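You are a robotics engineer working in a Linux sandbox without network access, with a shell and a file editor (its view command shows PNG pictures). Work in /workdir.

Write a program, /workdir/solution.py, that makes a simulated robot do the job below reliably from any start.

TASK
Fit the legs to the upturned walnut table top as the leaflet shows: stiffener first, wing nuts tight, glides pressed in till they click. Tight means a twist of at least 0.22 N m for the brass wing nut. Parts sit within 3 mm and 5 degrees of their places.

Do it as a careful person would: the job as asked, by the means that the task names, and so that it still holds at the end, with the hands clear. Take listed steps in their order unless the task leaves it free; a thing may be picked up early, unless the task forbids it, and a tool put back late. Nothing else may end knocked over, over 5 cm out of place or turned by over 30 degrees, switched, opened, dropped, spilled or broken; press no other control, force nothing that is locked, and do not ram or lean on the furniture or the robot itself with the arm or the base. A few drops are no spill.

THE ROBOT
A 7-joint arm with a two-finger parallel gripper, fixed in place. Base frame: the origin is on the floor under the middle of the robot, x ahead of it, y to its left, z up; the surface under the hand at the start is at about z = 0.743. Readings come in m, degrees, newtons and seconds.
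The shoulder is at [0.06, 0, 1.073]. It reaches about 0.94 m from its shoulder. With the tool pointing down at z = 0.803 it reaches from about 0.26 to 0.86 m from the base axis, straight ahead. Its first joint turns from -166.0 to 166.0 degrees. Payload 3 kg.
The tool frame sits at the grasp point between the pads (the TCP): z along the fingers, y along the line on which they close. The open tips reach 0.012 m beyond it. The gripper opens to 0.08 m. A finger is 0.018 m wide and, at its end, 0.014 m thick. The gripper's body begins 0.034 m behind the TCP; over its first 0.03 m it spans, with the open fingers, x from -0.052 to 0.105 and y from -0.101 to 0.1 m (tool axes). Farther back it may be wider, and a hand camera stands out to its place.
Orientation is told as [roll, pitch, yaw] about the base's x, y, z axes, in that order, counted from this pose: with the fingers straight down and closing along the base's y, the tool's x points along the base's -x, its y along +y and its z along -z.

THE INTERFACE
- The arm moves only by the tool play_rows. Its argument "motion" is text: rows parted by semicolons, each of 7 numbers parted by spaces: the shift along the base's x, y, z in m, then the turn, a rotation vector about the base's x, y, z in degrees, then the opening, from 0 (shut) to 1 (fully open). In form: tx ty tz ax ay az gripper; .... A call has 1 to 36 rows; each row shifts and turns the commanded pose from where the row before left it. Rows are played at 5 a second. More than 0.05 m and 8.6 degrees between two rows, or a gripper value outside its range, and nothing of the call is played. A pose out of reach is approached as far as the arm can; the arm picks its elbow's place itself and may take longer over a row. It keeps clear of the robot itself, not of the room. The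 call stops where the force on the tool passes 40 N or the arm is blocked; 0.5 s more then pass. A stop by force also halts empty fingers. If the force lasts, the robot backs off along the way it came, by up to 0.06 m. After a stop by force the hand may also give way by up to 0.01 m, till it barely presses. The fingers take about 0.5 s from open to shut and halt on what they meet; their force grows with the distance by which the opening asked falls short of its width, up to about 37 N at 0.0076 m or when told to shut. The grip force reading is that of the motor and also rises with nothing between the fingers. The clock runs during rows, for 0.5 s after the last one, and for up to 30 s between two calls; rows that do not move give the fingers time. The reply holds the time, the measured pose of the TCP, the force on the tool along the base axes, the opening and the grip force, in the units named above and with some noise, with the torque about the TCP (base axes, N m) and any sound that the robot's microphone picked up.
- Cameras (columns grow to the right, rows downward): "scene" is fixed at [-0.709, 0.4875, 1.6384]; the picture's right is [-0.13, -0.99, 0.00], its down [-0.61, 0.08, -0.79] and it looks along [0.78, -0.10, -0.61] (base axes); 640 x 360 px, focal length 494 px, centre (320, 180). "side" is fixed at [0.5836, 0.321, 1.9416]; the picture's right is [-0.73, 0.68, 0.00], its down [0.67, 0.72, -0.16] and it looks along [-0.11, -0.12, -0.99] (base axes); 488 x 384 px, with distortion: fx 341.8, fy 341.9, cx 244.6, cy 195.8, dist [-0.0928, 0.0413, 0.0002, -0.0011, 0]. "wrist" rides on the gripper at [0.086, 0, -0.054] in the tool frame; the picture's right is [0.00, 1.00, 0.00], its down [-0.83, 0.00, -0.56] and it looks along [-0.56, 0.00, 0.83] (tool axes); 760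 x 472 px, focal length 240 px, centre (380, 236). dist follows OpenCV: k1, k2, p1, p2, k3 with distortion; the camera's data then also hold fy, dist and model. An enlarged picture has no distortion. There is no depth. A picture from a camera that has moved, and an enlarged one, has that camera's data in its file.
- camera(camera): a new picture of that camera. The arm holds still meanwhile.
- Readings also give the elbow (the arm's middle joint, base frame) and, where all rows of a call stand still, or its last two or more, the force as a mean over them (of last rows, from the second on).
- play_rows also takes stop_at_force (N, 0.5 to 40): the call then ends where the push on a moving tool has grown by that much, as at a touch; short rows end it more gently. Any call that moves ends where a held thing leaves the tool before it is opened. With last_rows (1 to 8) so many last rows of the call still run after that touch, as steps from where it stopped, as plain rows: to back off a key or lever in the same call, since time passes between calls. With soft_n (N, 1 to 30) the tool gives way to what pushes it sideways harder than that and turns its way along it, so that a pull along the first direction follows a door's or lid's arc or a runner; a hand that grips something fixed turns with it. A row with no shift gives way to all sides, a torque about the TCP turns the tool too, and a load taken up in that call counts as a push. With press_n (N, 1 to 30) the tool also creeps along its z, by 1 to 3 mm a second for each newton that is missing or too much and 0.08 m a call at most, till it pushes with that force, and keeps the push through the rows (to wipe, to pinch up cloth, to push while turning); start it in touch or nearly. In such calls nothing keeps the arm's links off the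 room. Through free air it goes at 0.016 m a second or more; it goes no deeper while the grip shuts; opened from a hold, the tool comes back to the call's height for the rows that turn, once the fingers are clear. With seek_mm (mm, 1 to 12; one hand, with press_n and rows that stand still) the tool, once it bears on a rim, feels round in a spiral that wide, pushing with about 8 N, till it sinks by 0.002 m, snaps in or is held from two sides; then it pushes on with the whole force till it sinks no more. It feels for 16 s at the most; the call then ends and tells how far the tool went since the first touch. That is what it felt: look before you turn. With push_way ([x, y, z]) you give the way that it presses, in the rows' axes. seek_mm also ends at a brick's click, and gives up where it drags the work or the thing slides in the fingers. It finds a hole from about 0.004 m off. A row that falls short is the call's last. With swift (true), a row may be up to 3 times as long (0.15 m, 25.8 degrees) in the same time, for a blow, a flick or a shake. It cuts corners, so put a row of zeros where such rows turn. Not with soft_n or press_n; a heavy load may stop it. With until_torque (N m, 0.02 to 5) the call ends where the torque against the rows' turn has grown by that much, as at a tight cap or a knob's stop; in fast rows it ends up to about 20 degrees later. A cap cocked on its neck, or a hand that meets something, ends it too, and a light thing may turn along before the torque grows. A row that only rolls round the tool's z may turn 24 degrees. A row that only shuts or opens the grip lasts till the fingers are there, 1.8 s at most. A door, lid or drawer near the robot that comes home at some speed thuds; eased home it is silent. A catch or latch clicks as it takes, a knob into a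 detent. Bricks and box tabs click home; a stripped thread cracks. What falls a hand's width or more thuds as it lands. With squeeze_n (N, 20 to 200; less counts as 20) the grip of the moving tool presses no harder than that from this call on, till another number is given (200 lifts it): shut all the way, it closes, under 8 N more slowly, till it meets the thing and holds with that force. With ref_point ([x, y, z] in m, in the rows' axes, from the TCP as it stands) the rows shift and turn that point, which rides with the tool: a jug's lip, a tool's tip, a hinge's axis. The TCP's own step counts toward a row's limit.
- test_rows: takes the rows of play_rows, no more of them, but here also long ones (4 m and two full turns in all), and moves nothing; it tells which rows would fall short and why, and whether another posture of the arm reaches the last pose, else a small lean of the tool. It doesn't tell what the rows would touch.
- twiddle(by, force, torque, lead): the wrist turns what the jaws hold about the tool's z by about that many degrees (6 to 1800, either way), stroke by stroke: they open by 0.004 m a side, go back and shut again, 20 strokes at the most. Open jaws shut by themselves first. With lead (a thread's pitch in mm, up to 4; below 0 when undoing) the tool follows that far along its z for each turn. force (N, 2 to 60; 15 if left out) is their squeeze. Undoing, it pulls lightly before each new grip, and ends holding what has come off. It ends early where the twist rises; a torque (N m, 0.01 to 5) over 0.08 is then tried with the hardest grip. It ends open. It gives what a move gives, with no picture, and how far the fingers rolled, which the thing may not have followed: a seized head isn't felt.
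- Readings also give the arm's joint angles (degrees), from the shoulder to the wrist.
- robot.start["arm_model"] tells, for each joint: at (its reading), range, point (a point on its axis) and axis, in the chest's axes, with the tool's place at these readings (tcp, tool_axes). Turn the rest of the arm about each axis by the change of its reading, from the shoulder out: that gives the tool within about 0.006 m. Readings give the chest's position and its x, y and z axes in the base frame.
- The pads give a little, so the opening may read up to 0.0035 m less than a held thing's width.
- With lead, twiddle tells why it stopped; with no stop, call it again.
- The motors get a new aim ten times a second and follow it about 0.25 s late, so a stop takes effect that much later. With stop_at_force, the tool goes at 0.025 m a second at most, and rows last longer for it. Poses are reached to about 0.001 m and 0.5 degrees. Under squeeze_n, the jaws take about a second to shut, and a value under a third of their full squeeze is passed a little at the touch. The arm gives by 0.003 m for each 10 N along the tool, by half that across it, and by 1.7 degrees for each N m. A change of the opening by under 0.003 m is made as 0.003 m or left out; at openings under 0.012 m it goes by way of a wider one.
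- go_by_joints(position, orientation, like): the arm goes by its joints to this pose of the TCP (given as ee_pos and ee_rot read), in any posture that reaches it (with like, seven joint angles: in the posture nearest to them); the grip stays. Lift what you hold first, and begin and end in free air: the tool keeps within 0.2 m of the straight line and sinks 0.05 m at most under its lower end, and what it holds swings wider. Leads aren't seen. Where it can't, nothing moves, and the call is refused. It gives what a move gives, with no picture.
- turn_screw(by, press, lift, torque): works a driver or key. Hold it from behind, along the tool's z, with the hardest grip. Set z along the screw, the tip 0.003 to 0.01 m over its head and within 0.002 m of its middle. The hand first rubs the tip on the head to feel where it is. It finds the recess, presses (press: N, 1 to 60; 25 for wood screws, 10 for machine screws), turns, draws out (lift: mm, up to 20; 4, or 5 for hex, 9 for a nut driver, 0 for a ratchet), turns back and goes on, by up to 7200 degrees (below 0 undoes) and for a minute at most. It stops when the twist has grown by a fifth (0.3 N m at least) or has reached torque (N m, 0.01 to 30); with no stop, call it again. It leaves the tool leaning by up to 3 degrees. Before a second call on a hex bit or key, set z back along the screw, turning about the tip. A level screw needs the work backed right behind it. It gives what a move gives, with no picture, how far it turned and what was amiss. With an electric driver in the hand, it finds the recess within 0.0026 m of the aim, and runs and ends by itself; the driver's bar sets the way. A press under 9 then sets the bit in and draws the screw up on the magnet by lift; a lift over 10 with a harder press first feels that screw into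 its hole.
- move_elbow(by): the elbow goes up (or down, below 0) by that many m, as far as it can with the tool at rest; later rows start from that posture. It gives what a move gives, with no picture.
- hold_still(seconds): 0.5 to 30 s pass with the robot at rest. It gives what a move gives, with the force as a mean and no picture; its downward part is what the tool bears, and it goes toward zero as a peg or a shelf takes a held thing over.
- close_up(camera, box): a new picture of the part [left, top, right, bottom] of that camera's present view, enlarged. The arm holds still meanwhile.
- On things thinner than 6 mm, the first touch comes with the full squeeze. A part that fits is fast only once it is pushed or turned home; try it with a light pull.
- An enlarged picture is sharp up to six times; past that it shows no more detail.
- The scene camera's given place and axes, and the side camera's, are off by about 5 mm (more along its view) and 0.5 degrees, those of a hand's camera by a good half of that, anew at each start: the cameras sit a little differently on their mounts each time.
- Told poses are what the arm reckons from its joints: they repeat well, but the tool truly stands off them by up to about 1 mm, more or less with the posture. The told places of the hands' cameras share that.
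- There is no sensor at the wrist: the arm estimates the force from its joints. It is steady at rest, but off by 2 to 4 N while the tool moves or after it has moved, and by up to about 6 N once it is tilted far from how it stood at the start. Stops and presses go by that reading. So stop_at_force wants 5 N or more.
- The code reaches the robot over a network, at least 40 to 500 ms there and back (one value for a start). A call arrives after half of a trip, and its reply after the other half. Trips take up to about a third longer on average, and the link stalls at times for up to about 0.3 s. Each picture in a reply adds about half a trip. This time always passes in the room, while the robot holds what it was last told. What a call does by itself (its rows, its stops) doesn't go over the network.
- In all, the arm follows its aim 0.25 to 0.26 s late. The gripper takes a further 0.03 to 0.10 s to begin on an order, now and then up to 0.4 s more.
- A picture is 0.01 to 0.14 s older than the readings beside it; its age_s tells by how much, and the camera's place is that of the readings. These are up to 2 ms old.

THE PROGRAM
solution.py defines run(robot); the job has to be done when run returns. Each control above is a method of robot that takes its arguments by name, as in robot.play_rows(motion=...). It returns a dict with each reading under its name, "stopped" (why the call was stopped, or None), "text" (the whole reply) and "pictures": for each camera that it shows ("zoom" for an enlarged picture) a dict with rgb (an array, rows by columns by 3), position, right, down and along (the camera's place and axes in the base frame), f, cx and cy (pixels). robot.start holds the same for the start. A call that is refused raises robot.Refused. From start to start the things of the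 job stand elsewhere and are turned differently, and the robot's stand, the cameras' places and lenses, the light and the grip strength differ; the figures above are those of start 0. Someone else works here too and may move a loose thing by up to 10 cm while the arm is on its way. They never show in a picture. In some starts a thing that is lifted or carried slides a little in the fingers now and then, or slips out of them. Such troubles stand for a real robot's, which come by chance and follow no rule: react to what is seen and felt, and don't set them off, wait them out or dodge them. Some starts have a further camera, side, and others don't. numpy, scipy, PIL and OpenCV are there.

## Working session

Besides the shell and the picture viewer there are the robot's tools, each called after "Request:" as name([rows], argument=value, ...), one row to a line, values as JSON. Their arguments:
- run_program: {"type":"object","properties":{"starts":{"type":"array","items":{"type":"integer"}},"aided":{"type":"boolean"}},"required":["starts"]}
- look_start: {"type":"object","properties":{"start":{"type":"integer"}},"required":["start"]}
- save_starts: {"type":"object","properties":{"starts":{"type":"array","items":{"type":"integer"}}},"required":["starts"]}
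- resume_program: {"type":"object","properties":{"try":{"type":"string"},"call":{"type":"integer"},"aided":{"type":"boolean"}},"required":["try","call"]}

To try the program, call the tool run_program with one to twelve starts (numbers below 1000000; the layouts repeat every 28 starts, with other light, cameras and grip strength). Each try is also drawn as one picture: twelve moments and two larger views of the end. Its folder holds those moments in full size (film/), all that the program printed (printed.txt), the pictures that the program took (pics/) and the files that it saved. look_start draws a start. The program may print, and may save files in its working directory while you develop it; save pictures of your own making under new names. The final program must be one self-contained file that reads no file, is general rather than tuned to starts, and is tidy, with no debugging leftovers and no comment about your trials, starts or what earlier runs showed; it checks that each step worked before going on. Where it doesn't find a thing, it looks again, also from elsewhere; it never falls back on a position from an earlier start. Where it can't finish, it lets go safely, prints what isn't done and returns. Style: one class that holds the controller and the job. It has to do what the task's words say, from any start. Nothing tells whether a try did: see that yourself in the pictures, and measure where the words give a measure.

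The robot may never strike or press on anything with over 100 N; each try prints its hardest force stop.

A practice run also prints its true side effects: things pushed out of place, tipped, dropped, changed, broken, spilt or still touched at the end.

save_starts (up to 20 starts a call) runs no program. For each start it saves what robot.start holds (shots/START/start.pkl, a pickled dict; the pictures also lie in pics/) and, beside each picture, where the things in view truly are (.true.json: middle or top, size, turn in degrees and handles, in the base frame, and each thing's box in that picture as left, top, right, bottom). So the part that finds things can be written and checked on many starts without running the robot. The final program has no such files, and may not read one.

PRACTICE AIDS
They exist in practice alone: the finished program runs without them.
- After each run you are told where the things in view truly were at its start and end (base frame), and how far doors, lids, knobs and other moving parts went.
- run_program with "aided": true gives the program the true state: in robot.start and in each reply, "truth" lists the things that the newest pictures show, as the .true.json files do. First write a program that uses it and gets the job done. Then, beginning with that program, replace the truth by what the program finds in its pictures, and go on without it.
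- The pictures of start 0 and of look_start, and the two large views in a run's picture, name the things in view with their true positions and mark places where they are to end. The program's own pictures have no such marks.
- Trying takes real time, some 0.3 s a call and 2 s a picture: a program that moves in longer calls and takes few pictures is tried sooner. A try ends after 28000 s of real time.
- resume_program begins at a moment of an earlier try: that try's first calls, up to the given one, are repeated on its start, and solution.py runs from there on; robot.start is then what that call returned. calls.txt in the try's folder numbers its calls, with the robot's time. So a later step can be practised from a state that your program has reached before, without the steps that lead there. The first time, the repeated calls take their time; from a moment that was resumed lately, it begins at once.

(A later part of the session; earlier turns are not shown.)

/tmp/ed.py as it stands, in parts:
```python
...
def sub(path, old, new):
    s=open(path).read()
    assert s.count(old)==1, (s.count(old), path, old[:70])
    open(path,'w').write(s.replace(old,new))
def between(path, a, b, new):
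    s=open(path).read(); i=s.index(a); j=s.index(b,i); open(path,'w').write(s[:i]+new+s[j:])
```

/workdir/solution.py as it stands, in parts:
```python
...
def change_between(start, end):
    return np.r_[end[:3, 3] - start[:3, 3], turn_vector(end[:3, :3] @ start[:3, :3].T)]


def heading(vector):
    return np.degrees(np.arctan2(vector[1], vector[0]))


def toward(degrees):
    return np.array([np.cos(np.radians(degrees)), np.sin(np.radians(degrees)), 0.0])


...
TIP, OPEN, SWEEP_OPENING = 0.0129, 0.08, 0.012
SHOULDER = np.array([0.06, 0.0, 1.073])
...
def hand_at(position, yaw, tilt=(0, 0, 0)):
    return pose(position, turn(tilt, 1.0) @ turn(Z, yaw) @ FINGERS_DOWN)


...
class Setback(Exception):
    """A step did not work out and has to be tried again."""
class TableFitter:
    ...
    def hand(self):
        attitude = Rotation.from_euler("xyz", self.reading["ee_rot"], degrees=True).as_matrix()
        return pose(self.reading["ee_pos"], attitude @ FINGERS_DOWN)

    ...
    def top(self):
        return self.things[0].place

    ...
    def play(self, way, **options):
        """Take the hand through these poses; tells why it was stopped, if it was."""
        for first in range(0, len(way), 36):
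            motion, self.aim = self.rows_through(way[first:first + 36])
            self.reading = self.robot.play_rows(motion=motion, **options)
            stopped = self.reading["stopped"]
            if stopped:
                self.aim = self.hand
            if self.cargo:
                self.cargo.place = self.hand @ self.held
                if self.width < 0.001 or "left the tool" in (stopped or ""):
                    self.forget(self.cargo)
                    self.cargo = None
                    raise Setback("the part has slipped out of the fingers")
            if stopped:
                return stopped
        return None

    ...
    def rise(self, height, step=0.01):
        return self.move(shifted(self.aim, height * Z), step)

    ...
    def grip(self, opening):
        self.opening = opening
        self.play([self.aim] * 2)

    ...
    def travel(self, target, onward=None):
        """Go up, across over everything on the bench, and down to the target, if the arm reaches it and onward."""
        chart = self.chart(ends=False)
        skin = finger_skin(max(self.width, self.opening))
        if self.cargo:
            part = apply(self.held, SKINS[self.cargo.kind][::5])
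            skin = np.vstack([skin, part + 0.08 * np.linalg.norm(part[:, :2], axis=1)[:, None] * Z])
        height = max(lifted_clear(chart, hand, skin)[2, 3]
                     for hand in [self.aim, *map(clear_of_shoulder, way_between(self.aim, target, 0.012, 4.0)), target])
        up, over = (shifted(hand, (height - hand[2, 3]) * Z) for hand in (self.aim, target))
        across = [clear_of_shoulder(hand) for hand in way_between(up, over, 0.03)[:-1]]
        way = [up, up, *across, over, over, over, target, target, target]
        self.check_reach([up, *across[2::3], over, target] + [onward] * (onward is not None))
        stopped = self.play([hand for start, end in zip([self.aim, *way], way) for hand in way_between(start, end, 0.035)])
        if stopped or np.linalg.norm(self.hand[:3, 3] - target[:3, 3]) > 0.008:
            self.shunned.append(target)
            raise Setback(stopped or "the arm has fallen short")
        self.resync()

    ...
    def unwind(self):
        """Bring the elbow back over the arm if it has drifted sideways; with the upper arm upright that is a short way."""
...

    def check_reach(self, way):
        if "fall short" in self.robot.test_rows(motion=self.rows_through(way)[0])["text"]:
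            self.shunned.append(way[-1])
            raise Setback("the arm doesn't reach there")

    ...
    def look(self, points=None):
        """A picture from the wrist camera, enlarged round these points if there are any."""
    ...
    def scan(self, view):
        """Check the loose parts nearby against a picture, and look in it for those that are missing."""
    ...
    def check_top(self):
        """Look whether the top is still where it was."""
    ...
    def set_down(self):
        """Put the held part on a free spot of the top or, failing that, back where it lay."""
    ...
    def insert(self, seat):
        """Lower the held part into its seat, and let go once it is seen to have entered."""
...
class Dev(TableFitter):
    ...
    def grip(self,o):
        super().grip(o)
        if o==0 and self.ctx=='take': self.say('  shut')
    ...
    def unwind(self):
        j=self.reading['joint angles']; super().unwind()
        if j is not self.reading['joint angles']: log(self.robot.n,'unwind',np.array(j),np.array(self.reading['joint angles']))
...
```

```bash
cd /workdir; cat src/plan.py
```

```text
# ---------------------------------------------------------------- room for the hand
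# A chart holds the height of the highest thing over each cell of the bench, once for each margin,
# and the poses of the hand that have not worked out.

TIP, OPEN, SWEEP_OPENING = 0.0129, 0.08, 0.012
SHOULDER = np.array([0.06, 0.0, 1.073])
UPPER_ARM, FOREARM, LONGEST, SHORTEST, MOST_TWIST = 0.3266, 0.3928, 0.713, 0.235, 156
CELL, CHART_CORNER, CHART_SIZE = 0.002, np.array([-0.5, -1.1]), (850, 1100)
BARE, CLOSE, NEAR, ROOMY = 0.0, 0.002, 0.006, 0.016
LEANS = (0, *(side * lean for lean in (10, 20, 27, 34, 41, 45, 49) for side in (1, -1)))

SKINS = {kind: skin_of([solid.corners for solid in model.solids], CELL) for kind, model in SHAPES.items()}
CAMERA_BOX = corners_of((-0.014,) * 3, (0.014,) * 3) @ turn(Y, -34).T + (0.092, 0, -0.062)
BODY_SKIN = skin_of([np.vstack([corners_of((-0.022, -0.102, -0.05), (0.022, 0.102, -0.034)),
                                corners_of((-0.032, -0.104, -0.16), (0.032, 0.104, -0.08))]),
                     corners_of((-0.053, -0.017, -0.08), (-0.02, 0.017, -0.035)),
                     np.vstack([CAMERA_BOX, corners_of((0.02, -0.014, -0.125), (0.03, 0.014, -0.095))]),
                     drum(0.046, -0.2, -0.103, count=12).solids[0].corners], 0.01)
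FINGER_SKIN = skin_of([corners_of((-0.009, 0, -0.008), (0.009, 0.0145, TIP)), finger_solids(0.0)[3]], 0.004)
BOWL = np.array([turn(Z, yaw) @ turn(Y, pitch) @ X for yaw in range(0, 360, 20) for pitch in range(0, 91, 20)])


def cells_of(points):
    return tuple(np.clip(((points[:, :2] - CHART_CORNER) / CELL).astype(int), 0, np.array(CHART_SIZE) - 1).T)


def chart_of(clouds, floor, shunned):
    heights = np.full(CHART_SIZE, floor, np.float32)
    for points in clouds:
        np.maximum.at(heights, cells_of(points), points[:, 2].astype(np.float32))
    sizes = {margin: 2 * round(margin / CELL) + 1 for margin in (BARE, CLOSE, NEAR, ROOMY)}
    return Record(heights={margin: cv2.dilate(heights, cv2.getStructuringElement(cv2.MORPH_ELLIPSE, (size, size)))
                           for margin, size in sizes.items()}, shunned=shunned)


def depth_in(chart, points, margin):
    """How far the points would have to rise to be clear."""
    return float((chart.heights[margin][cells_of(points)] - points[:, 2]).max())


def finger_skin(width):
    return np.vstack([(FINGER_SKIN + (0, width / 2, 0)) * (1, side, 1) for side in (-1, 1)])


def wrist_of(hand):
    """The two ends of the short link behind the hand."""
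    front = hand[:3, 3] - 0.2104 * hand[:3, 2]
    back = SHOULDER - front
    return front, front + 0.088 * unit(back - (back @ hand[:3, 2]) * hand[:3, 2])


def forearm_of(hand):
    """The way from the wrist along the forearm, with the elbow at its highest; also the way to the shoulder."""
    line = SHOULDER - wrist_of(hand)[1]
    stretch, back = np.linalg.norm(line), unit(line)
    bend = np.degrees(np.arccos(min(1.0, (FOREARM ** 2 + stretch ** 2 - UPPER_ARM ** 2) / (2 * FOREARM * stretch))))
    return turn(unit(np.cross(back, Z)), bend + 12) @ back, back


def arm_skin(hand):
    """The underside of the wrist and of the forearm, which bulges to its left, wherever the elbow may swing."""
    front, (steepest, back) = wrist_of(hand)[0], forearm_of(hand)
    forearms = Rotation.from_rotvec(np.outer((-35, 0, 35), back), degrees=True).apply(steepest)
    lefts = unit(np.cross(hand[:3, 2], forearms))
    wrists = front + 0.088 * np.cross(lefts, hand[:3, 2])
    centres = [wrists + aside * lefts + along * forearms
               for aside, along in ((0, 0), (0.04, 0), (0.08, 0), (0.065, 0.08), (0.03, 0.16), (0, 0.24))]
    return (np.vstack([front, *centres])[:, None] + 0.055 * BOWL).reshape(-1, 3)


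def body_depth(chart, hand, margin):
    return depth_in(chart, np.vstack([apply(hand, BODY_SKIN), arm_skin(hand)]), margin) + margin / 2


def lifted_clear(chart, hand, skin):
    """The pose, raised as far as the hand and these points on it need to be well clear of everything."""
    return shifted(hand, Z * max(0.0, body_depth(chart, hand, ROOMY) + 0.006,
                                 depth_in(chart, apply(hand, skin), ROOMY) + 0.012))


def hand_at(position, yaw, tilt=(0, 0, 0)):
    return pose(position, turn(tilt, 1.0) @ turn(Z, yaw) @ FINGERS_DOWN)


def stance_of(hand):
    """The hand's pose as position, tilt and yaw, the yaw counted the way that the last joint can turn."""
    tilt, middle = aligning(-Z, hand[:3, 2]), heading(hand[:3, 3] - SHOULDER) + 45
    yaw = heading(-(tilt.T @ hand[:3, 0]))
    return np.r_[hand[:3, 3], turn_vector(tilt), middle + wrap(yaw - middle)]


def clear_of_shoulder(hand):
    """The pose, moved outward if the arm can't fold up that far."""
    front = wrist_of(hand)[0] - SHOULDER
    lack = SHORTEST + 0.07 - np.linalg.norm(front[:2])
    return shifted(hand, max(0.0, lack) * unit(front * (1, 1, 0)))


def side_on(place):
    """A pose of the hand from which a bar lies right across the wrist camera's picture."""
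    way = (place[:3, 3] - SHOULDER) * (1, 1, 0)
    spot = SHOULDER + unit(way) * np.clip(np.linalg.norm(way), 0.38, 0.72)
    return hand_at((*spot[:2], BENCH + 0.17), heading(way) + wrap(heading(place[:3, 1]) - heading(way), 180))


def way_between(start, end, step=0.04, angle=8.0):
    first, last = stance_of(start), stance_of(end)
    change = last - first
    count = max(np.linalg.norm(change[:3]) / step, (np.linalg.norm(change[3:6]) + abs(change[6])) / angle, 1)
    stances = np.linspace(first, last, int(np.ceil(count - 1e-6)) + 1)[1:]
    return [hand_at(stance[:3], stance[6], stance[3:6]) for stance in stances]


def alike(first, second):
    """Whether two poses of the hand differ by little more than their height."""
    change = change_between(first, second)
    return np.linalg.norm(change[:2]) < 0.015 and np.linalg.norm(change[3:]) < 13


def strain_of(chart, hand):
    """How awkward a pose of the hand is; infinite where it is out of reach or has no room."""
    stretch, lean = np.linalg.norm(wrist_of(hand)[1] - SHOULDER), angle_between(hand[:3, 2], -Z)
    if not SHORTEST < stretch < LONGEST or lean > 56:
        return np.inf
    twist = abs(stance_of(hand)[6] - heading(hand[:3, 3] - SHOULDER) - 45)
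    forearm, back = forearm_of(hand)
    flex = angle_between(back, -hand[:3, 2]) - angle_between(back, forearm)
    if twist > MOST_TWIST or flex < -22 or body_depth(chart, hand, NEAR) > 0:
        return np.inf
    return (200 * max(0.0, stretch - 0.695) + 30 * max(0.0, 0.28 - stretch) + (twist / 130) ** 4 + lean / 20
            + max(0.0, 19 - flex) / 15 + 1.5 * (body_depth(chart, hand, ROOMY) > 0)
            + 4 * sum(alike(hand, other) for other in chart.shunned))


# ---------------------------------------------------------------- grips

def pinch(point, closing, width, wanted, needed, cost=0.0, gap=0.014, squared=None, play=0.0):
    """A way to take a part: the point and the closing direction in its axes, its width there, how far the pads should
    and must reach below that point, how much wider they open, which of its axes they turn to lie between them and,
    where they meet a thin edge, by how much they may stand off it to either side."""
    return Record(point=np.array(point), closing=closing, width=width, wanted=wanted, needed=needed, cost=cost, gap=gap,
                  turn=np.eye(3) if squared is None else aligning(squared, closing), play=play)


def pinches_of(kind, place):
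    up = place[2, :3]
    across = unit(np.cross(Z, up)) if abs(up[2]) < 0.997 else X
    if kind == "stiffener":
        return [pinch((x, 0, 0.007), Y, 0.014, 0.0008, -0.001, 60 * abs(x)) for x in np.linspace(-0.08, 0.08, 9)]
    if kind == "frame":
        return [pinch((0, side * 0.1237, 0.095), turn(X, -9.8 * side) @ Y, 0.022, 0.014, 0.012, gap=0.024)
                for side in (-1, 1)]
    if kind == "nut" and abs(up[2]) < 0.75:
        return [pinch((0, 0, 0.006), unit(Z - up[2] * up), 0.013, 0.005, 0.001, 2, gap=0.018, squared=Z),
                *[pinch((0, 0, 0.013), X, 0.038, 0.012, 0.004)] * bool(abs(up[0]) < 0.14)]
    if kind == "nut":
        return [pinch((0, 0, 0.013), X, 0.039, 0.009 if up[2] > 0 else 0.006, 0.0015, 2, play=0.0075),
                *(pinch((0, 0, 0.005), toward(90 + yaw), 0.016, 0.0035, 0.0, abs(yaw) / 15) for yaw in range(-18, 19, 9))]
    closings = [turn(Z, yaw) @ across for yaw in range(0, 180, 15)]
    if kind == "washer":
        return [pinch(CENTRES[kind], closing, 0.024, 0.006, -0.0012, play=0.0075) for closing in closings]
    if abs(up[2]) < 0.97:
        return [pinch((0, 0, 0.018), across, 0.026, 0.005, 0.002)]
    return [pinch((0, 0, 0.0155), closing, 0.026, 0.004, 0.002) for closing in closings]


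def finger_room(others, way, hand, point, reach):
    """The best way to fit the fingers in round a point: opened less, moved aside or raised; None if there is none."""
    best, sideways = None, unit(np.cross(hand[:3, 1], Z))
    asides = way.play * np.array([0, -0.4, 0.4, -0.7, 0.7, -1, 1]) if way.play else [0]
    for margin, gap, aside in product((CLOSE, BARE), (way.gap, 0.007), asides):
        cost = 1.5 * (gap < way.gap) + 3 * (margin < CLOSE) + 200 * abs(aside)
        if best and cost >= best.cost:
            continue
        start = shifted(hand, aside * sideways)
        fingers = apply(start, np.vstack([finger_skin(way.width + gap), finger_skin(way.width - 0.002)]))
        lift = max(0.0, depth_in(others, fingers, margin) + 0.001)
        x, _, z = apply(inverse(start), point - lift * Z)
        cover = min(TIP - z, 0.009 - abs(x)) if way.play else reach - lift
        lack = max(0.0, 0.003 - cover) if way.play else 0.0
        cost += (1.5 * (depth_in(others, fingers, NEAR) > lift) + 300 * lift
                 + lack * (1500 + 60 * angle_between(hand[:3, 2], -Z)))
        if cover >= way.needed and cost < (best.cost if best else np.inf):
            best = Record(hand=shifted(start, lift * Z), pinch=way, opening=way.width + gap, cost=cost,
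                          deeper=(lift + 0.002) * (min(lift, lack) > 0.001))
    return best


def grips_on(thing, chart, others):
    """All poses in which the hand can take a thing, given the charts with and without that thing."""
    found = []
    for way in pinches_of(thing.kind, thing.place):
        point, closing = apply(thing.place, way.point), thing.place[:3, :3] @ way.closing
        if abs(closing[2]) > 0.38:
            continue
        roll = aligning(closing * (1, 1, 0), closing)
        for side, lean in product((-90, 90), LEANS):
            rotation = roll @ turn(Z, heading(closing) + side) @ turn(Y, lean) @ FINGERS_DOWN
            tips = (corners_of((-0.009, 0, TIP - 0.0038), (0.009, 0, TIP - 0.0038)) @ rotation[2]).min()
            reach = way.wanted + 0.003 * abs(np.sin(np.radians(lean)))
            hand = pose(point - rotation @ (0, 0, 0.0038) - roll[:, 2] * (reach + tips), rotation)
            grip = finger_room(others, way, hand, point, reach)
            if grip:
                grip.cost += way.cost + strain_of(chart, grip.hand)
                grip.part = thing.place @ pose(way.point, way.turn) @ pose(-way.point)
                found.append(grip)
    return sorted((grip for grip in found if np.isfinite(grip.cost)), key=lambda grip: grip.cost)


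# For each kind: the turn after which its seat repeats, the height over the seat at which it enters, the least
# and the most height at which it may be let go, and the height at which it then comes to rest.
ENTRIES = {
    "stiffener": Record(period=180, entry=0.014, least=0.004, most=0.012, rest=0.0),
    "frame": Record(period=180, entry=0.020, least=0.0003, most=0.002, rest=0.0),
    "washer": Record(period=15, entry=0.016, least=0.003, most=0.011, rest=0.0),
    "nut": Record(period=15, entry=0.014, least=0.0078, most=0.009, rest=0.0079),
    "glide": Record(period=15, entry=0.010, least=0.002, most=0.006, rest=0.0015),
}

# The tilts through which a part that lies wrong can be righted step by step.
RIGHTING = {"nut": (20, 32, 40, 115), "glide": (48, 90, 98, 104)}


def misfit(kind, place, seat):
    """How far a part stands off its seat at the most, sideways and upward."""
    yaw = heading(seat[:3, :3].T @ place[:3, 0])
    ideal = seat @ level((0, 0, 0), yaw if kind in SMALL else yaw - wrap(yaw, 180))
    offsets = apply(place, CORNERS[kind]) - apply(ideal, CORNERS[kind])
    return np.linalg.norm(offsets[:, :2], axis=1).max(), offsets[:, 2].max()


def poses_in(kind, seat):
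    """How a part may lie that has gone into its seat, all the way or not."""
    if kind == "stiffener":
        return [seat, *(seat @ pose((side * 0.005, 0, 0.007), turn(Y, -side * 2.7)) for side in (-1, 1))]
    return [seat @ level((0, 0, height), yaw) for height in np.arange(0, ENTRIES[kind].entry + 0.002, 0.002)
            for yaw in range(0, 180, 10 if kind == "nut" else 180)]


def drops_into(kind, seat):
    """The ways to let a held part go into its seat, as a function of how it is held."""
    way = ENTRIES[kind]
    drops = [Record(place=seat @ level((0, 0, 0), yaw), least=way.least, most=way.most, cost=0.0)
             for yaw in range(0, 360, way.period)]
    return lambda held: drops


def drops_onto(thing, top, others):
    """The ways to set a held part down on the top: as nearly upright as may be, or else as it lies now.
    At the top's ends the hand has room to lean far, so parts that lie wrong are also righted there."""
    tilt, lying = tilt_of(thing.place), top[:3, :3].T @ thing.place[:3, :3]
    spots = [np.array([x, y, 0.0]) for x in (0, -0.065, 0.065) for y in (0.04, -0.04, 0.105, -0.105)]
    spots = [spot for spot in spots if depth_in(others, apply(top, spot + BOWL * (0.025, 0.025, 0)), ROOMY) < 0]
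    spots = spots[:4] if thing.kind in SMALL else spots
    ends = [np.array([x, 0, 0]) for x in (-0.183, 0.183)]

    def drops(held):
        attitudes, closing = [(np.eye(3), 0.0)], heading(held[1, :3])
        attitudes += [(turn(X, side * less) @ turn(Z, -closing), less / 12)
                      for less in RIGHTING.get(thing.kind, ()) if less < tilt - 25 for side in (-1, 1)]
        if thing.kind == "nut" and abs(held[1, 2]) > 0.9:
            attitudes = [(turn(X, side * more), 140 - more) for more in (110, 116) for side in (-1, 1)]
        elif tilt > 20 and thing.place[2, 3] < top[2, 3] - 0.005:
            attitudes.append((lying, 22.0))
        for rotation, cost in [*attitudes, (FINGERS_DOWN @ held[:3, :3], 40.0)]:
            if (rotation @ held[2, :3])[2] > -0.55:
                continue
            for spot, yaw in product(spots + ends * (thing.kind == "nut" and 0 < cost < 4), range(0, 360, 30)):
                place = resting(thing.kind, turn(Z, yaw) @ rotation, spot, 0.0)
                skin = apply(place, SKINS[thing.kind][::7])
                on_top, in_groove = (np.all(np.abs(skin[:, :2]) < half, axis=1) for half in ((0.197, 0.142), (0.16, 0.014)))
                if on_top.all() and not in_groove.any() and depth_in(others, apply(top, skin), NEAR) < 0.001:
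                    crosswise = 4 * abs(place[0, 2]) * (cost > 5)
                    yield Record(place=top @ place, least=0.0005, most=0.014, cost=cost + crosswise + 10 * abs(spot).sum())
    return drops


def best_drop(chart, held, width, drops):
    """The least awkward of the drops, with the height at which the fingers have room to let go; or None."""
    fingers, best = finger_skin(width + 0.004), None
    for drop in drops:
        hand = drop.place @ inverse(held)
        if hand[2, 2] > -0.55:
            continue
        height = max(drop.least, depth_in(chart, apply(hand, fingers), CLOSE) + 0.0017)
        if height <= drop.most:
            strain = drop.cost + strain_of(chart, shifted(hand, height * Z)) + 150 * (height - drop.least)
            if strain < (best.strain if best else np.inf):
                best = Record(**{**vars(drop), "height": height, "strain": strain})
    return best


def best_grip(thing, chart, others, drops, near, pull):
    """The least awkward grip with which a thing can be taken and brought to one of the drops; or None.
    Each degree by which it differs from the pose near counts against it with the weight pull."""
    grips = grips_on(thing, chart, others)
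    for grip in grips:
        grip.cost += pull * (angle_between(grip.hand[:3, 2], near[:3, 2]) + abs(stance_of(grip.hand) - stance_of(near))[6])
    best = None
    for grip in sorted(grips, key=lambda grip: grip.cost):
        if best and grip.cost > best.cost - 0.3:
            break
        held = inverse(grip.hand) @ grip.part
        drop = best_drop(others, held, grip.pinch.width, drops(held))
        if drop and grip.cost + drop.strain < (best.cost if best else np.inf):
            grip.cost += drop.strain
            best = grip
    return best


def best_sweep(thing, chart, others, shifts):
    """The two poses between which the narrowed fingers push a part by one of these shifts,
    to where it can be taken; or None."""
    skin, best, least = apply(thing.place, SKINS[thing.kind][::5]), None, np.inf
    for shift in shifts:
        path = np.linspace(0, 1, 9)[:, None, None] * shift
        grips = (depth_in(others, np.vstack(skin + path), BARE) < 0.0015
                 and grips_on(Record(kind=thing.kind, place=shifted(thing.place, shift)), others, others))
        for yaw, lean in product(range(0, 360, 30), LEANS[:9]) if grips else ():
            rotation = turn(Z, yaw) @ turn(Y, lean) @ FINGERS_DOWN
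            fingers = finger_skin(SWEEP_OPENING) @ rotation.T
            tips = fingers[fingers[:, 2] < fingers[:, 2].min() + 0.012]
            spot = (skin.mean(axis=0) - tips.mean(axis=0)) * (1, 1, 0) + (skin[:, 2].min() + 0.002 - tips[:, 2].min()) * Z
            back = ((tips + spot) @ unit(shift)).max() - (skin @ unit(shift)).min() + 0.006
            start, end = (pose(spot - back * unit(shift) + share * shift, rotation) for share in (0, 1.15))
            fingers = fingers + start[:3, 3]
            if max(depth_in(chart, fingers, BARE), depth_in(others, np.vstack(fingers + 1.15 * path), CLOSE)) < 0:
                cost = grips[0].cost + 60 * np.linalg.norm(shift) + max(strain_of(chart, start), strain_of(others, end))
                best, least = ((start, end), cost) if cost < least else (best, least)
    return best


def best_press(chart, point):
    """The least awkward pose in which the shut fingers touch a point from above."""
    hands = []
    for yaw, lean in product(range(0, 360, 20), LEANS[:7]):
        rotation = turn(Z, yaw) @ turn(Y, lean) @ FINGERS_DOWN
        hands.append(pose(point - rotation @ (-0.007 * np.sign(lean), 0, TIP), rotation))
    return min(hands, key=lambda hand: strain_of(chart, hand))


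# ---------------------------------------------------------------- strokes on a wing nut
# A lane is a run of yaws through which the hand, at some lean, can turn between the frame's legs.

def best_orbit(chart, nut):
    """Poses in which one finger of the open hand circles clockwise round a nut's hub, each with the bearing
    at which that finger then stands from the nut; the hand keeps its attitude. Empty if there is no room."""
    best, least = [], np.inf
    for yaw, lean, side in product(range(0, 360, 10), (0, -8, 8), (-1, 1)):
        rotation, bearings = turn(Z, yaw) @ turn(Y, lean) @ FINGERS_DOWN, range(345, 0, -30)
        middle = nut + 0.015 * Z - rotation @ (0, side * (OPEN / 2 + 0.0072), TIP - 0.005)
        hands = [pose(middle + turn(Z, yaw) @ (0.011 * ray + np.sign(ray) * (0.009, 0.0072, 0)), rotation)
                 for ray in map(toward, bearings)]
        strain = max(strain_of(chart, hand) for hand in hands[1::3])
        if strain < least and all(np.isfinite(strain_of(chart, hand))
                                  and depth_in(chart, apply(hand, finger_skin(OPEN)), CLOSE) < 0 for hand in hands):
            best, least = [Record(hand=hand, bearing=yaw + bearing) for hand, bearing in zip(hands, bearings)], strain
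    return best


def turning_hand(nut, yaw, lean):
    return pose(nut + (TIP + 0.004) * Z, turn(Z, yaw) @ turn(Y, lean) @ FINGERS_DOWN)


def lanes_at(chart, nut):
    lanes = []
    yaws = heading(nut - SHOULDER) + 45 + np.arange(-MOST_TWIST, MOST_TWIST + 1, 3)
    for lean in (0, -12, 12, -22, 22, -32, 32):
        for free, run in groupby(yaws, lambda yaw: np.isfinite(strain_of(chart, turning_hand(nut, yaw, lean)))):
            run = list(run)
            if free and len(run) > 4:
                lanes.append(Record(lean=lean, first=run[-1], last=run[1]))
    return lanes


def best_stroke(lanes, wings):
    """The lane and the yaw at which to shut the fingers, so as to turn wings at this yaw farthest clockwise.

    Shut within about 25 degrees of the wings' line, the pads take the hub and drive the wings once they lag
    by 28; up to 55 degrees they wedge the wings on; beyond that they take them by their tips."""
    best = None
    for lane in lanes:
        for yaw in np.arange(lane.last, lane.first + 1, 3):
            lag = (wings - yaw + 15) % 180 - 15
            gain = yaw - lane.last + (lag - 28) * (lag < 55)
            merit = (min(gain, 50) - 15 * (lag > 26) - 6 * max(0, lag - 64) - 12 * max(0, 15 - gain)
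                     - abs(lane.lean) / 2)
            if not best or merit > best[0]:
                best = merit, lane, yaw
    return best[1:]
```

```bash
cd /workdir; cat devjob.py; cat /tmp/full.py; echo ------; cat /tmp/res.py; echo -----; cat /tmp/e10.py; echo ----; cat /tmp/ed.py; cat lg.sh
```

```text
import pickle,time,os,json,traceback
np.set_printoptions(precision=2,suppress=True,linewidth=200)
LOG=open('log.txt','w')
def log(*a): print(*a,file=LOG,flush=True)
MM=np.array([1e3,1e3,1e3,1,1,1])
class Counted:
    def __init__(s,robot): s.r=robot; s.n=0; s.start=robot.start; s.Refused=robot.Refused; s.seen=set()
    def __getattr__(s,k):
        def f(**a):
            s.n+=1
            try: r=getattr(s.r,k)(**a)
            except s.Refused as e: log(s.n,'REFUSED',k,e); raise
            if k=='test_rows':
                key=''.join(c for c in r['text'] if not c.isdigit())[:60]
                if key not in s.seen or 'short' in key: s.seen.add(key); log(s.n,'test',r['text'][:400])
            return r
        return f
def show(v,items,tag):
    im=np.ascontiguousarray((255*(v.rgb/255.)**0.7).astype(np.uint8))
    for kind,place in items:
        place=inverse(v.camera)@place; model=SHAPES[kind]
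        s,n=drawn(model,place,v); m=in_sight(model,place,v)
        for p,q in zip(s[m],n[m]):
            t=q[::-1]*(1,-1)*2; cv2.line(im,tuple(((p-t)*16).astype(int)),tuple(((p+t)*16).astype(int)),(0,255,0),1,cv2.LINE_AA,4)
    cv2.putText(im,'%d %s'%(ME.robot.n,tag),(5,20),0,0.7,(255,255,0),2)
    os.makedirs('dbg',exist_ok=True); cv2.imwrite('dbg/%04d_%s.jpg'%(ME.robot.n,tag),im[...,::-1])
_fits_of=fits_of
def fits_of(views,kind,guesses,*a,**k):
    F=_fits_of(views,kind,guesses,*a,**k)
    if ME.ctx=='line_up' and F and len(guesses)==1:
        log(ME.robot.n,'  host',kind,(change_between(guesses[0],F[0].place)*MM),'sup %.2f'%F[0].support)
        for i,v in enumerate(views): show(v,[(kind,F[0].place)],'host%d'%i)
    if ME.ctx=='read_nut' and F:
        b=max(F,key=lambda f:f.support); ME.nutfit=b
        if b.support<0.6: show(views[0],[(kind,b.place)],'readnut')
    return F
_misfit=misfit
def misfit(kind,place,seat):
    r=_misfit(kind,place,seat)
    if ME.ctx in('insert','press'): log(ME.robot.n,'  misfit %.1f up %.1f'%(r[0]*1e3,r[1]*1e3))
    return r
def traced(name,quiet=False):
    def f(self,*a,**k):
        old=self.ctx; self.ctx=name
        if not quiet: log(self.robot.n,'>>',name,*[x.kind for x in a if hasattr(x,'kind')],'t=%.0f'%(time.time()-self.t0))
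        try: return getattr(TableFitter,name)(self,*a,**k)
        except Setback as e:
            if not hasattr(e,'told'): e.told=1; log(self.robot.n,'SETBACK in',name,e)
            raise
        finally: self.ctx=old
    return f
class Dev(TableFitter):
    verbose=False; ctx=''; limit=99; setbacks=0
    def __init__(self,robot):
        global ME; ME=self; self.t0=time.time()
        super().__init__(Counted(robot))
    def rel(self,place):
        p=inverse(self.top)@place if self.things else place
        return '%s yaw %.0f tilt %.1f'%((p[:3,3]*1e3).round(1),heading(p[:3,0]),tilt_of(p))
    def say(self,tag=''):
        r=self.reading
        log(self.robot.n,tag,'pos',np.array(r['ee_pos'])*1e3,'F',np.array(r.get('mean force',r['force'])),'Tz',r['torque'][2],'w',r['gripper_width'],(r['stopped'] or '')[:90],r.get('heard') or '')
    def play(self,way,**k):
        try: s=super().play(way,**k)
        except Setback: self.say('LOST'); raise
        with open('joints.pkl','ab') as f: pickle.dump((self.robot.n,self.hand,self.reading['joint angles'],self.reading['elbow'],s),f)
        if s or self.verbose or self.reading.get('heard'): self.say('STOP' if s else '')
        return s
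    def lower(self,target,*a):
        r=super().lower(target,*a)
        if abs(r)>0.001: log(self.robot.n,'  lower off',change_between(target,self.hand)*MM,'F',np.array(self.reading['force']))
        return r
    def best_of(self,view,fits):
        b=super().best_of(view,fits)
        if fits:
            def ov(f): return colour_match(view,f.kind,f.place,self.walnut) if self.walnut is not None else Record(shown=0,overlap=0)
            C=sorted(fits,key=lambda f:(-f.merit,-f.support)); f=C[0]; c=ov(f)
            o=[g for g in C if g.kind!=f.kind or abs(tilt_of(g.place)-tilt_of(f.place))>15 or np.linalg.norm(g.place[:3,3]-f.place[:3,3])>0.003][:1]
            where=self.rel(f.place) if self.ctx!='check_cargo' else 'slip %s'%(change_between(self.held,inverse(self.hand)@f.place)*MM)
            log(self.robot.n,'  ',self.ctx,f.kind,'OK' if b else 'NO',where,'sup %.2f shown %.2f ovl %.2f'%(f.support,c.shown,c.overlap),*['| 2nd %s %.2f %.2f tilt %.0f'%(g.kind,g.support,ov(g).overlap,tilt_of(g.place)) for g in o])
            show(view,[(f.kind,f.place)],self.ctx+'_'+f.kind+('_ok' if b else '_no'))
        else: log(self.robot.n,'  ',self.ctx,'no fits'); show(view,[],self.ctx+'_none')
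        return b
    def wrist_view(self,p):
        v=super().wrist_view(p)
        with open('views.pkl','ab') as f: pickle.dump(dict(n=self.robot.n,hand=v.hand,camera=v.camera,width=self.width,things=self.things,held=self.held),f)
        return v
    def grip(self,o):
        super().grip(o)
        if o==0 and self.ctx=='take': self.say('  shut')
    def forget(self,thing): log(self.robot.n,'forget',thing.kind,self.rel(thing.place)); super().forget(thing)
    def calibrate(self):
        s=super().calibrate(); log('calib',change_between(np.eye(4),inverse(MOUNT)@self.mount)*MM,bool(s),self.top[:3,3]*1e3); return s
    def next_move(self,seat):
        t=time.time(); thing,goal,g=r=super().next_move(seat)
        log(self.robot.n,'MOVE',thing.kind,self.rel(thing.place),'seat' if goal else 'STAGE','lean %.0f cost %.1f w %.3f'%(angle_between(g.hand[:3,2],-Z),g.cost,g.pinch.width),g.pinch.point,'%.1fs'%(time.time()-t)); return r
    def advance(self,seat):
        self.save('c%04d'%self.robot.n)
        try: super().advance(seat)
        except Setback as e:
            if not hasattr(e,'told'): log(self.robot.n,'SETBACK',e)
            raise
    def stroke(self,nut):
        self.tw=[]; w=heading(nut.place[:3,0]); l,y=best_stroke(lanes_at(self.chart(nut),nut.place[:3,3]),w)
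        r=super().stroke(nut); log(self.robot.n,'  stroke lean',l.lean,'lag %.0f room %.0f'%((w-y+15)%180-15,y-l.last),'T',np.array(self.tw),'w',self.ww); return r
    def shift_top(self,place):
        log(self.robot.n,'TOP shifted',change_between(self.top,place)*MM); super().shift_top(place)
    def unwind(self):
        j=self.reading['joint angles']; super().unwind()
        if j is not self.reading['joint angles']: log(self.robot.n,'unwind',np.array(j),np.array(self.reading['joint angles']))
    tw=[]; ww=0
    def twist(self):
        t=super().twist(); self.tw=self.tw+[t]; self.ww=self.width; return t
    def recover(self):
        self.setbacks+=1
        if self.setbacks>self.limit: raise SystemError('too many setbacks')
        traced('recover')(self)
    def save(self,name):
        os.makedirs('st',exist_ok=True)
        pickle.dump({k:v for k,v in self.__dict__.items() if k not in('robot','reading','t0','limit','setbacks','get_bearings','nutfit')}|{'n':self.robot.n},open('st/'+name+'.pkl','wb'))
    def load(self,path):
        self.__dict__.update(pickle.load(open(path,'rb'))); self.robot.n=self.n; self.ctx=''
        self.__dict__.setdefault('last_seen',{})
        for t in self.things: t.__dict__.setdefault('taken_from',None)
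        if self.plane is None: self.plane=self.top @ pose((0, 0.08, 0.01 - TOP_HEIGHT))
for _n in ('take','insert','set_down','tighten','press','survey'): setattr(Dev,_n,traced(_n))
for _n in ('check_cargo','line_up','refind','scan','find_holder','find_leaflet','check_top','inspect'): setattr(Dev,_n,traced(_n,True))
def dev_run(robot,load=None,limit=8):
    c=Dev(robot); c.limit=limit
    if load: c.load(load); c.get_bearings=lambda: None
    try: c.work()
    except Exception: s=traceback.format_exc(); log(s); print(s[-200:])
    print('calls',c.robot.n,'setbacks',c.setbacks,'%.0fs'%(time.time()-c.t0)); log('END')
def run(robot):
    dev_run(robot,limit=5)
------
def run(robot):
    dev_run(robot,load='/workdir/runs/026_start3/st/c0295.pkl',limit=4)
-----
def spots(c):
    H=c.all_of('holder')[0].place; T=c.top
    return [('side',T,(0.245,0.08,-0.02)),('top',T,(0.04,-0.06,0.01)),('plate',T,(-0.118,0.0,0.012)),('side2',T,(0.24,-0.11,-0.02)),('bench',T,(0.33,0.0,-0.02)),('leg',T,(0.1,-0.1,0.012))]
def drop_at(c,thing,F,p,high=0.04):
    g=c.grip_for(thing,None); c.take(thing,None,g)
    R=F[:3,:3].T@thing.place[:3,:3]
    D=[Record(place=F@pose(np.array(p)+high*Z,turn(Z,y)@turn(a,t)@R),least=0.0,most=0.1,cost=-abs(t)/3) for y in range(0,360,30) for a in (X,Y) for t in (-50,-35,0,35,50)]
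    d=c.drop_for(lambda held:D); c.travel(shifted(d.place,d.height*Z)@inverse(c.held))
    c.forget(c.cargo); c.cargo=None; c.grip(OPEN)
def run(robot):
    c=Dev(robot); c.load('/workdir/runs/026_start3/st/c0295.pkl'); c.limit=99
    KIND='nut'; thing=c.loose(KIND)[0]; seat=next(s for s in c.seats if s.kind==KIND); bad=[]
    for name,F,p in spots(c):
        try:
            c.unwind(); log('CASE',name); drop_at(c,thing,F,p)
        except Setback as e: log('SB0',e)
        others=[t for t in c.loose(KIND) if t is not thing]; ok=False; trouble=True
        for k in range(8):
            try:
                if trouble: c.recover()
                trouble=False
                new=[t for t in c.loose(KIND) if min([np.linalg.norm(middle_of(t)-middle_of(o)) for o in others]+[1])>0.01]
                if not new: log('NOTFOUND'); break
                thing=new[0]; c.unwind()
                if c.grip_for(thing,seat) and np.all(np.abs(apply(inverse(c.top),middle_of(thing))[:2])<(0.08,0.12)): log('RESULT',c.rel(thing.place)); ok=True; break
                g=c.grip_for(thing,None)
                if not g: log('NOGRIP',c.rel(thing.place)); 
                if not g:
                    if c.sweep(thing): log('SWEPT'); trouble=True; continue
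                    break
                log('PLAN',c.rel(thing.place),'lean %.0f'%angle_between(g.hand[:3,2],-Z),'cost %.1f'%g.cost,g.pinch.width)
                c.take(thing,None,g); c.set_down()
            except Setback as e: log('SB',e); trouble=True
        if not ok:
            rest=[t for t in others if t.taken_from is None and tilt_of(t.place)<5 and abs(t.place[2,3]-c.bench)<0.003]
            if not rest: break
            thing=rest[0]
----
J='/workdir/src/job.py'; P='/workdir/src/plan.py'; F='/workdir/src/find.py'; D='/workdir/devjob.py'; R='/workdir/src/parts.py'; V='/workdir/src/vis.py'; G='/workdir/src/geo.py'
def sub(path, old, new):
    s=open(path).read()
    assert s.count(old)==1, (s.count(old), path, old[:70])
    open(path,'w').write(s.replace(old,new))
def between(path, a, b, new):
    s=open(path).read(); i=s.index(a); j=s.index(b,i); open(path,'w').write(s[:i]+new+s[j:])
#!/bin/bash
# lg.sh run [from] [to] : condensed log
awk -v a=${2:-0} -v b=${3:-99999} '($1+0>=a && $1+0<=b)' /workdir/runs/$1/log.txt | grep -v "^  \|^Trace\|^$\| scan \|>> take\|   host \|test every" | sed 's/ | 2nd.*//; s/shown/sh/; s/  */ /g; s/stopped in row \([0-9]*\): the \([a-z]*\).*asked.*pos[a-z ]*/row \1 \2/; s/check_cargo/cc/; s/refind/rf/' | cut -c1-${W:-130}
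```

```bash
cd /workdir; ls runs | tail -8; cut -c1-420 runs/048*/log.txt | head -50
```

```text
041_start3
042_start3
043_start3
044_start3
045_start3
046_start3
047_start3
048_start3
296 test every row is in reach
station hand [ 389.  290. 1040.] aim [ 389.  290. 1039.] [-11. -26.  49. 141.  23.  59. -22.] None | 
far hand [ 636.  508. 1099.] aim [ 801.  654. 1139.] [ 32.  61.  40.  24. -34. 100.   2.] None | 
still hand [ 635.  508. 1099.] aim [ 801.  654. 1139.] [ 31.  60.  40.  26. -34.  99.   3.] None | 
back hand [ 448.  343. 1099.] aim [ 614.  488. 1139.] [-21. -13.  59. 121.  12.  66. -13.] None | 
home hand [ 390.  290. 1039.] aim [ 389.  290. 1039.] [-12. -26.  50. 141.  24.  59. -22.] None | 
wound hand [382. 241. 900.] aim [382. 241. 900.] [144.  30. -90. 154. -18.  35. 103.] None | 
rise hand [ 382.  241. 1000.] aim [ 382.  241. 1000.] [ 162.   42. -110.  152.   -2.   48.   83.] None | 
still hand [ 382.  241. 1000.] aim [ 382.  241. 1000.] [ 162.   42. -110.  152.   -2.   48.   83.] None | 
elbow hand [ 382.  241. 1000.] aim [ 382.  241. 1000.] [ 163.   40. -111.  152.   -5.   48.   85.] None | 
elbow hand [ 382.  241. 1000.] aim [ 382.  241. 1000.] [ 163.   40. -111.  152.   -5.   48.   85.] None | 
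rise hand [ 382.  241. 1032.] aim [ 382.  241. 1050.] [ 164.   45. -114.  150.    0.   52.   78.] None | 
gbj hand [ 479.  372. 1073.] aim [ 479.  372. 1073.] [ 56.   2. -14. 116.   0.  62.  -0.] None | 
rise hand [ 479.  371. 1093.] aim [ 479.  372. 1093.] [ 55.   1. -14. 114.   0.  65.  -0.] None | 
wound hand [382. 241. 900.] aim [382. 241. 900.] [144.  29. -90. 154. -18.  35. 103.] None | 
rise hand [ 381.  241. 1000.] aim [ 382.  241. 1000.] [ 162.   42. -110.  152.   -2.   48.   82.] None | 
still hand [ 381.  241. 1000.] aim [ 382.  241. 1000.] [ 162.   42. -110.  152.   -2.   48.   82.] None | 
gbj hand [ 478.  371. 1073.] aim [ 478.  371. 1073.] [ 49.   2.  -8. 116.   0.  62.  -0.] None | 
rise hand [ 479.  372. 1093.] aim [ 478.  371. 1093.] [ 49.   1.  -8. 114.   0.  65.   0.] None | 
317 STOP pos [361.1 261.7 783.1] F [-1.6  0.1  3.5] Tz 0.06 w 0.0201 stopped in row 14: the force on the tool changed by as much as was asked; the commanded po 
317   lower off [ 0.6   0.1  17.9   0.06  0.17 -0.  ] F [-1.6  0.1  3.5]
touch hand [361. 262. 783.] aim [361. 262. 783.] [ 47.  16.  -5. 154.   8.  10.  -6.] stopped in row 14: the force on the tool changed by as much as was asked; the commanded pose now lies on the row's line, as far along as the tool got | 
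318 STOP pos [357.  262.8 782.9] F [-2.36 -1.23 10.39] Tz 0.06 w 0.0201 stopped in row 2: the force on the tool passed its limit at 40 N (the readings are from af 
seek hand [357. 263. 783.] aim [357. 263. 783.] [ 48.  16.  -5. 155.   8.  10.  -5.] stopped in row 2: the force on the tool passed its limit at 40 N (the readings are from after the stop); the commanded pose is now the measured one | 
rise hand [357. 263. 813.] aim [357. 263. 813.] [ 50.  10.  -8. 156.   5.  15.  -3.] None | 
```

```bash
cd /workdir; cp -r src /tmp/src_ctx7; cat > /tmp/x.py <<'EOF'
import sys; sys.path.insert(0,'/tmp')
from ed import *
sub(J,'''            stopped = self.reading["stopped"]
            if stopped:
                self.aim = self.hand
''','''            stopped, gap = self.reading["stopped"], change_between(self.aim, self.hand)
            if not stopped and (np.linalg.norm(gap[:3]) > 0.008 or np.linalg.norm(gap[3:]) > 5):
                stopped = "the arm has fallen short"
            if stopped or "press_n" in options:
                self.aim = self.hand
''')
sub(J,'''        if stopped or np.linalg.norm(self.hand[:3, 3] - target[:3, 3]) > 0.008:
            self.shunned.append(target)
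            raise Setback(stopped or "the arm has fallen short")
''','''        if stopped:
            self.shunned.append(target)
            raise Setback(stopped)
''')
between(J,'    def unwind(self):','    def check_reach(','''    def unwind(self):
        """Bring the elbow back over the arm, high above the bench, if it has drifted sideways."""
        if abs(self.reading["joint angles"][2]) < 28:
            return
        way = heading(self.top[:3, 3] - SHOULDER)
        spot = SHOULDER + 0.56 * toward(way)
        try:
            self.travel(hand_at(spot, way))
        except Setback:
            self.rise(spot[2] - self.aim[2, 3], 0.02)
        with suppress(self.robot.Refused):
            self.reading = self.robot.go_by_joints(position=spot.tolist(), orientation=[0, 0, way],
                                                   like=[way, 0, 0, 116, 0, 62, 0])
            self.aim = self.hand

''')
sub(J,'''        if self.cargo:
            self.set_down()
        self.rise(max(0.02, self.bench + 0.12 - self.aim[2, 3]))
        self.grip(OPEN)
        self.scan(self.look())
        self.check_top()
''','''        if self.cargo:
            self.unwind()
            self.set_down()
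        self.rise(max(0.02, self.bench + 0.12 - self.aim[2, 3]))
        self.grip(OPEN)
        self.scan(self.look())
        self.unwind()
        self.check_top()
''')
EOF
python3 /tmp/x.py; nproc; ./mk.sh /tmp/e10.py; python3 -c "import ast;ast.parse(open('solution.py').read())"; cat src/find.py
```

```text
2
# ---------------------------------------------------------------- finding things in pictures

SEARCHED = (0.72, 0.36)


def silhouette(view, solids):
    """The pixels that these solids, given in the camera's axes, take up."""
    mask = np.zeros(view.image.shape[:2], np.uint8)
    for solid in solids:
        ahead = solid.corners[:, 2] > 0.02
        front, back = solid.corners[ahead][:, None], solid.corners[~ahead]
        cuts = front + (back - front) * (front[..., 2:] - 0.02) / (front[..., 2:] - back[:, 2:])
        if ahead.any():
            spots = pixels_of(view, np.vstack([front[:, 0], cuts.reshape(-1, 3)]))
            cv2.fillConvexPoly(mask, cv2.convexHull(spots.round().astype(np.int32)), 1)
    return mask


def uncovered(view, solids):
    """The pixels that these solids leave free; those on which parts may lie don't count."""
    return cv2.dilate(silhouette(view, [solid for solid in solids if not solid.bears]), np.ones((5, 5), np.uint8)) ^ 1


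def floor_plan(view, plane, half, cell):
    """What a view shows of a plane (given as a pose), as seen from straight above, and where it shows it."""
    x, y = np.meshgrid(*(np.arange(-reach, reach + cell / 2, cell) for reach in half))
    in_camera = apply(inverse(view.camera) @ plane, np.stack([x, y, 0 * x], axis=-1))
    spots = pixels_of(view, in_camera)
    shown = (in_camera[..., 2] > 0.02) & np.all((spots > 0) & (spots < view.image.shape[1::-1]), axis=-1)
    return colours_at(view.image, spots), shown & (colours_at(uncovered(view, view.blinds), spots) == 1)


def contrasts(values, shown, inner, outer, cell, yaws):
    """By how much a rectangle stands out from the band round it, for each of its yaws and each cell."""
    cells = int(np.hypot(*outer) / cell) + 1
    offsets = np.stack(np.meshgrid(*[np.arange(-cells, cells + 1) * cell] * 2), axis=-1)
    layers = np.dstack([values * shown, shown]).astype(np.float32)
    scores = []
    for yaw in yaws:
        local = np.abs(offsets @ turn(Z, yaw)[:2, :2])
        inside = np.all(local <= inner, axis=-1)
        sums = [cv2.filter2D(layers, -1, (mask / mask.sum()).astype(np.float32), borderType=cv2.BORDER_CONSTANT)
                for mask in (inside, np.all(local <= outer, axis=-1) & ~inside)]
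        within, around = (total[..., 0] / np.maximum(total[..., 1], 0.02) for total in sums)
        scores.append((within - around) * np.sqrt(np.clip(np.minimum(sums[0][..., 1], sums[1][..., 1]), 0, 1)))
    return np.array(scores)


def peaks_of(scores, plane, half, cell, yaws, count, apart):
    """The highest scores, no two of them close together, each with its pose on the plane."""
    best, peaks = scores.max(axis=0), []
    for _ in range(count):
        row, column = np.unravel_index(best.argmax(), best.shape)
        place = level((column * cell - half[0], row * cell - half[1], 0), yaws[scores[:, row, column].argmax()])
        peaks.append((best[row, column], plane @ place))
        cv2.circle(best, (int(column), int(row)), int(apart / cell), -1.0, -1)
    return peaks


def top_guesses(views):
    """Likely poses of the walnut top, a rectangle that is redder than its surroundings."""
    plane, half, cell, yaws = pose((0.2, 0, BENCH + TOP_HEIGHT)), (0.9, 0.9), 0.008, np.arange(0, 180, 3)
    scores = 0
    for view in views:
        colours, shown = floor_plan(view, plane, half, cell)
        red = np.log(colours[..., 0] + 12) - np.log(colours[..., 1] + 12)
        red = np.clip(red - np.median(red[shown]), -0.05, 0.25)
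        scores = scores + contrasts(red, shown, (0.2, 0.145), (0.24, 0.185), cell, yaws)
    return [place for _, place in peaks_of(scores, plane, half, cell, yaws, 3, 0.25)]


def colour_clue(kind, colours, walnut):
    """How well each colour suits that kind of thing, from 0 to 1, judged against the walnut's colour."""
    logs = np.log(colours + 12) - np.log(walnut + 12)
    blue, bright = logs[..., 2] - logs[..., 0], logs[..., 1]
    if kind == "nut":
        return np.clip((-0.1 - blue) / 0.2, 0, 1)
    if kind in ("top", "holder", "bench"):
        return np.clip((0.18 - abs(blue - 0.03)) / 0.06, 0, 1)
    lit = {"frame": 0.1 - bright, "stiffener": bright + 0.6, "glide": bright + 0.1}.get(kind, bright + 0.35)
    return np.clip((blue - 0.14) / 0.12, 0, 1) * np.clip(lit / 0.2, 0, 1)


def bench_outline(view, plane, walnut):
    """Corners of the part of the wooden bench that the view shows, in the plane's axes."""
    colours, shown = floor_plan(view, plane, SEARCHED, 0.004)
    wood = cv2.morphologyEx(np.uint8(shown & (colour_clue("bench", colours, walnut) > 0.9)), cv2.MORPH_OPEN,
                            np.ones((5, 5), np.uint8))
    return cv2.convexHull(cv2.findNonZero(wood))[:, 0] * 0.004 - SEARCHED if wood.any() else np.zeros((0, 2))


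def blobs_of(kind, view, plane, outline, walnut, last_seen):
    """Poses on the plane, within the outline, where something has the colour and size of that kind of part;
    the clearest first, and those near the point where such a part was last seen, if there is one."""
    cell, yaws, inner, outer, apart = 0.002, [0], (0.009, 0.009), (0.024, 0.024), 0.025
    if kind in ("stiffener", "frame"):
        cell, yaws, apart = 0.004, np.arange(0, 180, 3), 0.08
        inner, outer = ((0.148, 0.006), (0.17, 0.022)) if kind == "stiffener" else ((0.022, 0.135), (0.04, 0.155))
    colours, shown = floor_plan(view, plane, SEARCHED, cell)
    bench = cv2.fillConvexPoly(np.zeros(shown.shape, np.uint8), np.int32((outline + SEARCHED) / cell), 1)
    bench = cv2.erode(bench, np.ones((int(0.02 / cell),) * 2, np.uint8))
    scores = contrasts(colour_clue(kind, colours, walnut) * bench, shown, inner, outer, cell, yaws)
    peaks = [(score - (0 if last_seen is None else 2 * np.linalg.norm(place[:2, 3] - last_seen[:2])), place)
             for score, place in peaks_of(scores, plane, SEARCHED, cell, yaws, 12, apart) if score > 0.2]
    return [place for _, place in sorted(peaks, key=lambda peak: -peak[0])]


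def buried(view, thing):
    """Whether much of a thing would lie inside the things that the view knows of."""
    points = apply(inverse(view.camera) @ thing.place, SHAPES[thing.kind].edges[:, 0])
    depths = [(points @ solid.planes[:, :3].T + solid.planes[:, 3]).max(axis=1) for solid in view.blinds]
    return np.mean(np.min(depths, axis=0) < -0.001) > 0.2


def colour_match(view, kind, place, walnut):
    """The share of a thing that the view shows, and how well that coincides with a patch of its colour."""
    in_camera = inverse(view.camera) @ place
    points, inside = apply(in_camera, SHAPES[kind].edges[:, 0]), silhouette(view, placed(in_camera, SHAPES[kind].solids))
    free = uncovered(view, [solid for solid in view.blinds if hidden(points, np.zeros(3), [solid], 0.001).any()])
    band = 2 * int(0.005 * view.f / np.linalg.norm(in_camera[:3, 3])) + 3
    around = cv2.dilate(inside, np.ones((band, band), np.uint8)) & uncovered(view, view.blinds)
    judged = (inside & free | around) == 1
    clue, inside = colour_clue(kind, view.image[judged], walnut), inside[judged]
    shown = cv2.remap(free, pixels_of(view, points).astype(np.float32)[None], None, cv2.INTER_NEAREST).mean()
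    return Record(shown=shown, overlap=float((clue * inside).sum() / (np.maximum(clue, inside).sum() + 1)))


def edge_layers(view, spread):
    """How clear the picture's edges are in each of 12 directions, each edge widened by so many pixels."""
    slopes = np.stack([cv2.Sobel(view.image, -1, *order) / 4 for order in ((1, 0), (0, 1))], axis=-1)
    strength = np.linalg.norm(slopes, axis=-1)
    steepest = np.take_along_axis(slopes, strength.argmax(axis=-1)[..., None, None], axis=2)[:, :, 0]
    clear = np.clip((np.linalg.norm(strength, axis=-1) / (view.image.mean(axis=-1) + 40) - 0.03) / 0.12, 0, 1)
    facing = np.degrees(np.arctan2(steepest[..., 1], steepest[..., 0]))
    kernel = np.ones((2 * spread + 1,) * 2, np.uint8)
    return np.array([cv2.dilate(clear * (np.abs(wrap(facing - 15 * index, 180)) < 15), kernel) for index in range(12)])


def search_edges(view, model, places, reach, step, ways):
    """Slide the shape two ways from each of these poses; gives where each lies best on the edges, best first."""
    offsets = np.array(list(product(np.arange(-reach, reach + step / 2, step), repeat=2))) @ ways
    distance = np.linalg.norm(places[0][:3, 3] - view.camera[:3, 3])
    layers = edge_layers(view, int(np.ceil(0.5 * step * view.f / distance)))
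    found = []
    for place in places:
        in_camera = inverse(view.camera) @ place
        seen = in_sight(model, in_camera, view)
        if seen.sum() < 12:
            continue
        normals = drawn(model, in_camera, view)[1][seen]
        points = apply(in_camera, samples_of(model, inverse(in_camera)[:3, 3])[seen, 0])
        spots = pixels_of(view, points + (offsets @ view.camera[:3, :3])[:, None]).round().astype(int)
        columns, rows = np.clip(spots, 0, np.array(view.image.shape[1::-1]) - 1).T
        facing = (np.degrees(np.arctan2(normals[:, 1], normals[:, 0])) / 15).round().astype(int) % 12
        scores = layers[facing[:, None], rows, columns].sum(axis=0) / (seen.sum() + 6)
        scores -= 0.02 * np.linalg.norm(offsets, axis=1) / reach
        found.append((scores.max(), shifted(place, offsets[scores.argmax()])))
    return [place for _, place in sorted(found, key=lambda entry: -entry[0])]


def fit_pose(views, kind, place, slack, reaches, pivot=None):
    """Fit a thing's shape to the views; the slack of its pose is counted in the pivot's axes, if there is one."""
    pivot = pose(place[:3, 3]) if pivot is None else pivot

    def moved(change):
        return pivot @ nudged(np.eye(4), change) @ inverse(pivot) @ place

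    def staged(change, view):
        return SHAPES[kind], inverse(view.camera) @ moved(change)

    change, support = fit_edges(views, staged, slack, reaches)
    return Record(kind=kind, place=moved(change), support=support)


def fits_of(views, kind, guesses, reach, step, slack, count, pivot=None):
    """Fit a thing from the most promising guesses, each slid along those of the first two axes that have slack."""
    pixels = 2 * step * views[0].f / np.linalg.norm(guesses[0][:3, 3] - views[0].camera[:3, 3])
    ways = (np.eye(4) if pivot is None else pivot)[:3, :2] * np.sign(slack[:2])
    return [fit_pose(views, kind, start, slack, np.geomspace(max(pixels, 5), 2, 5).round(), pivot)
            for start in search_edges(views[0], SHAPES[kind], guesses, reach, step, ways.T)[:count]]
```

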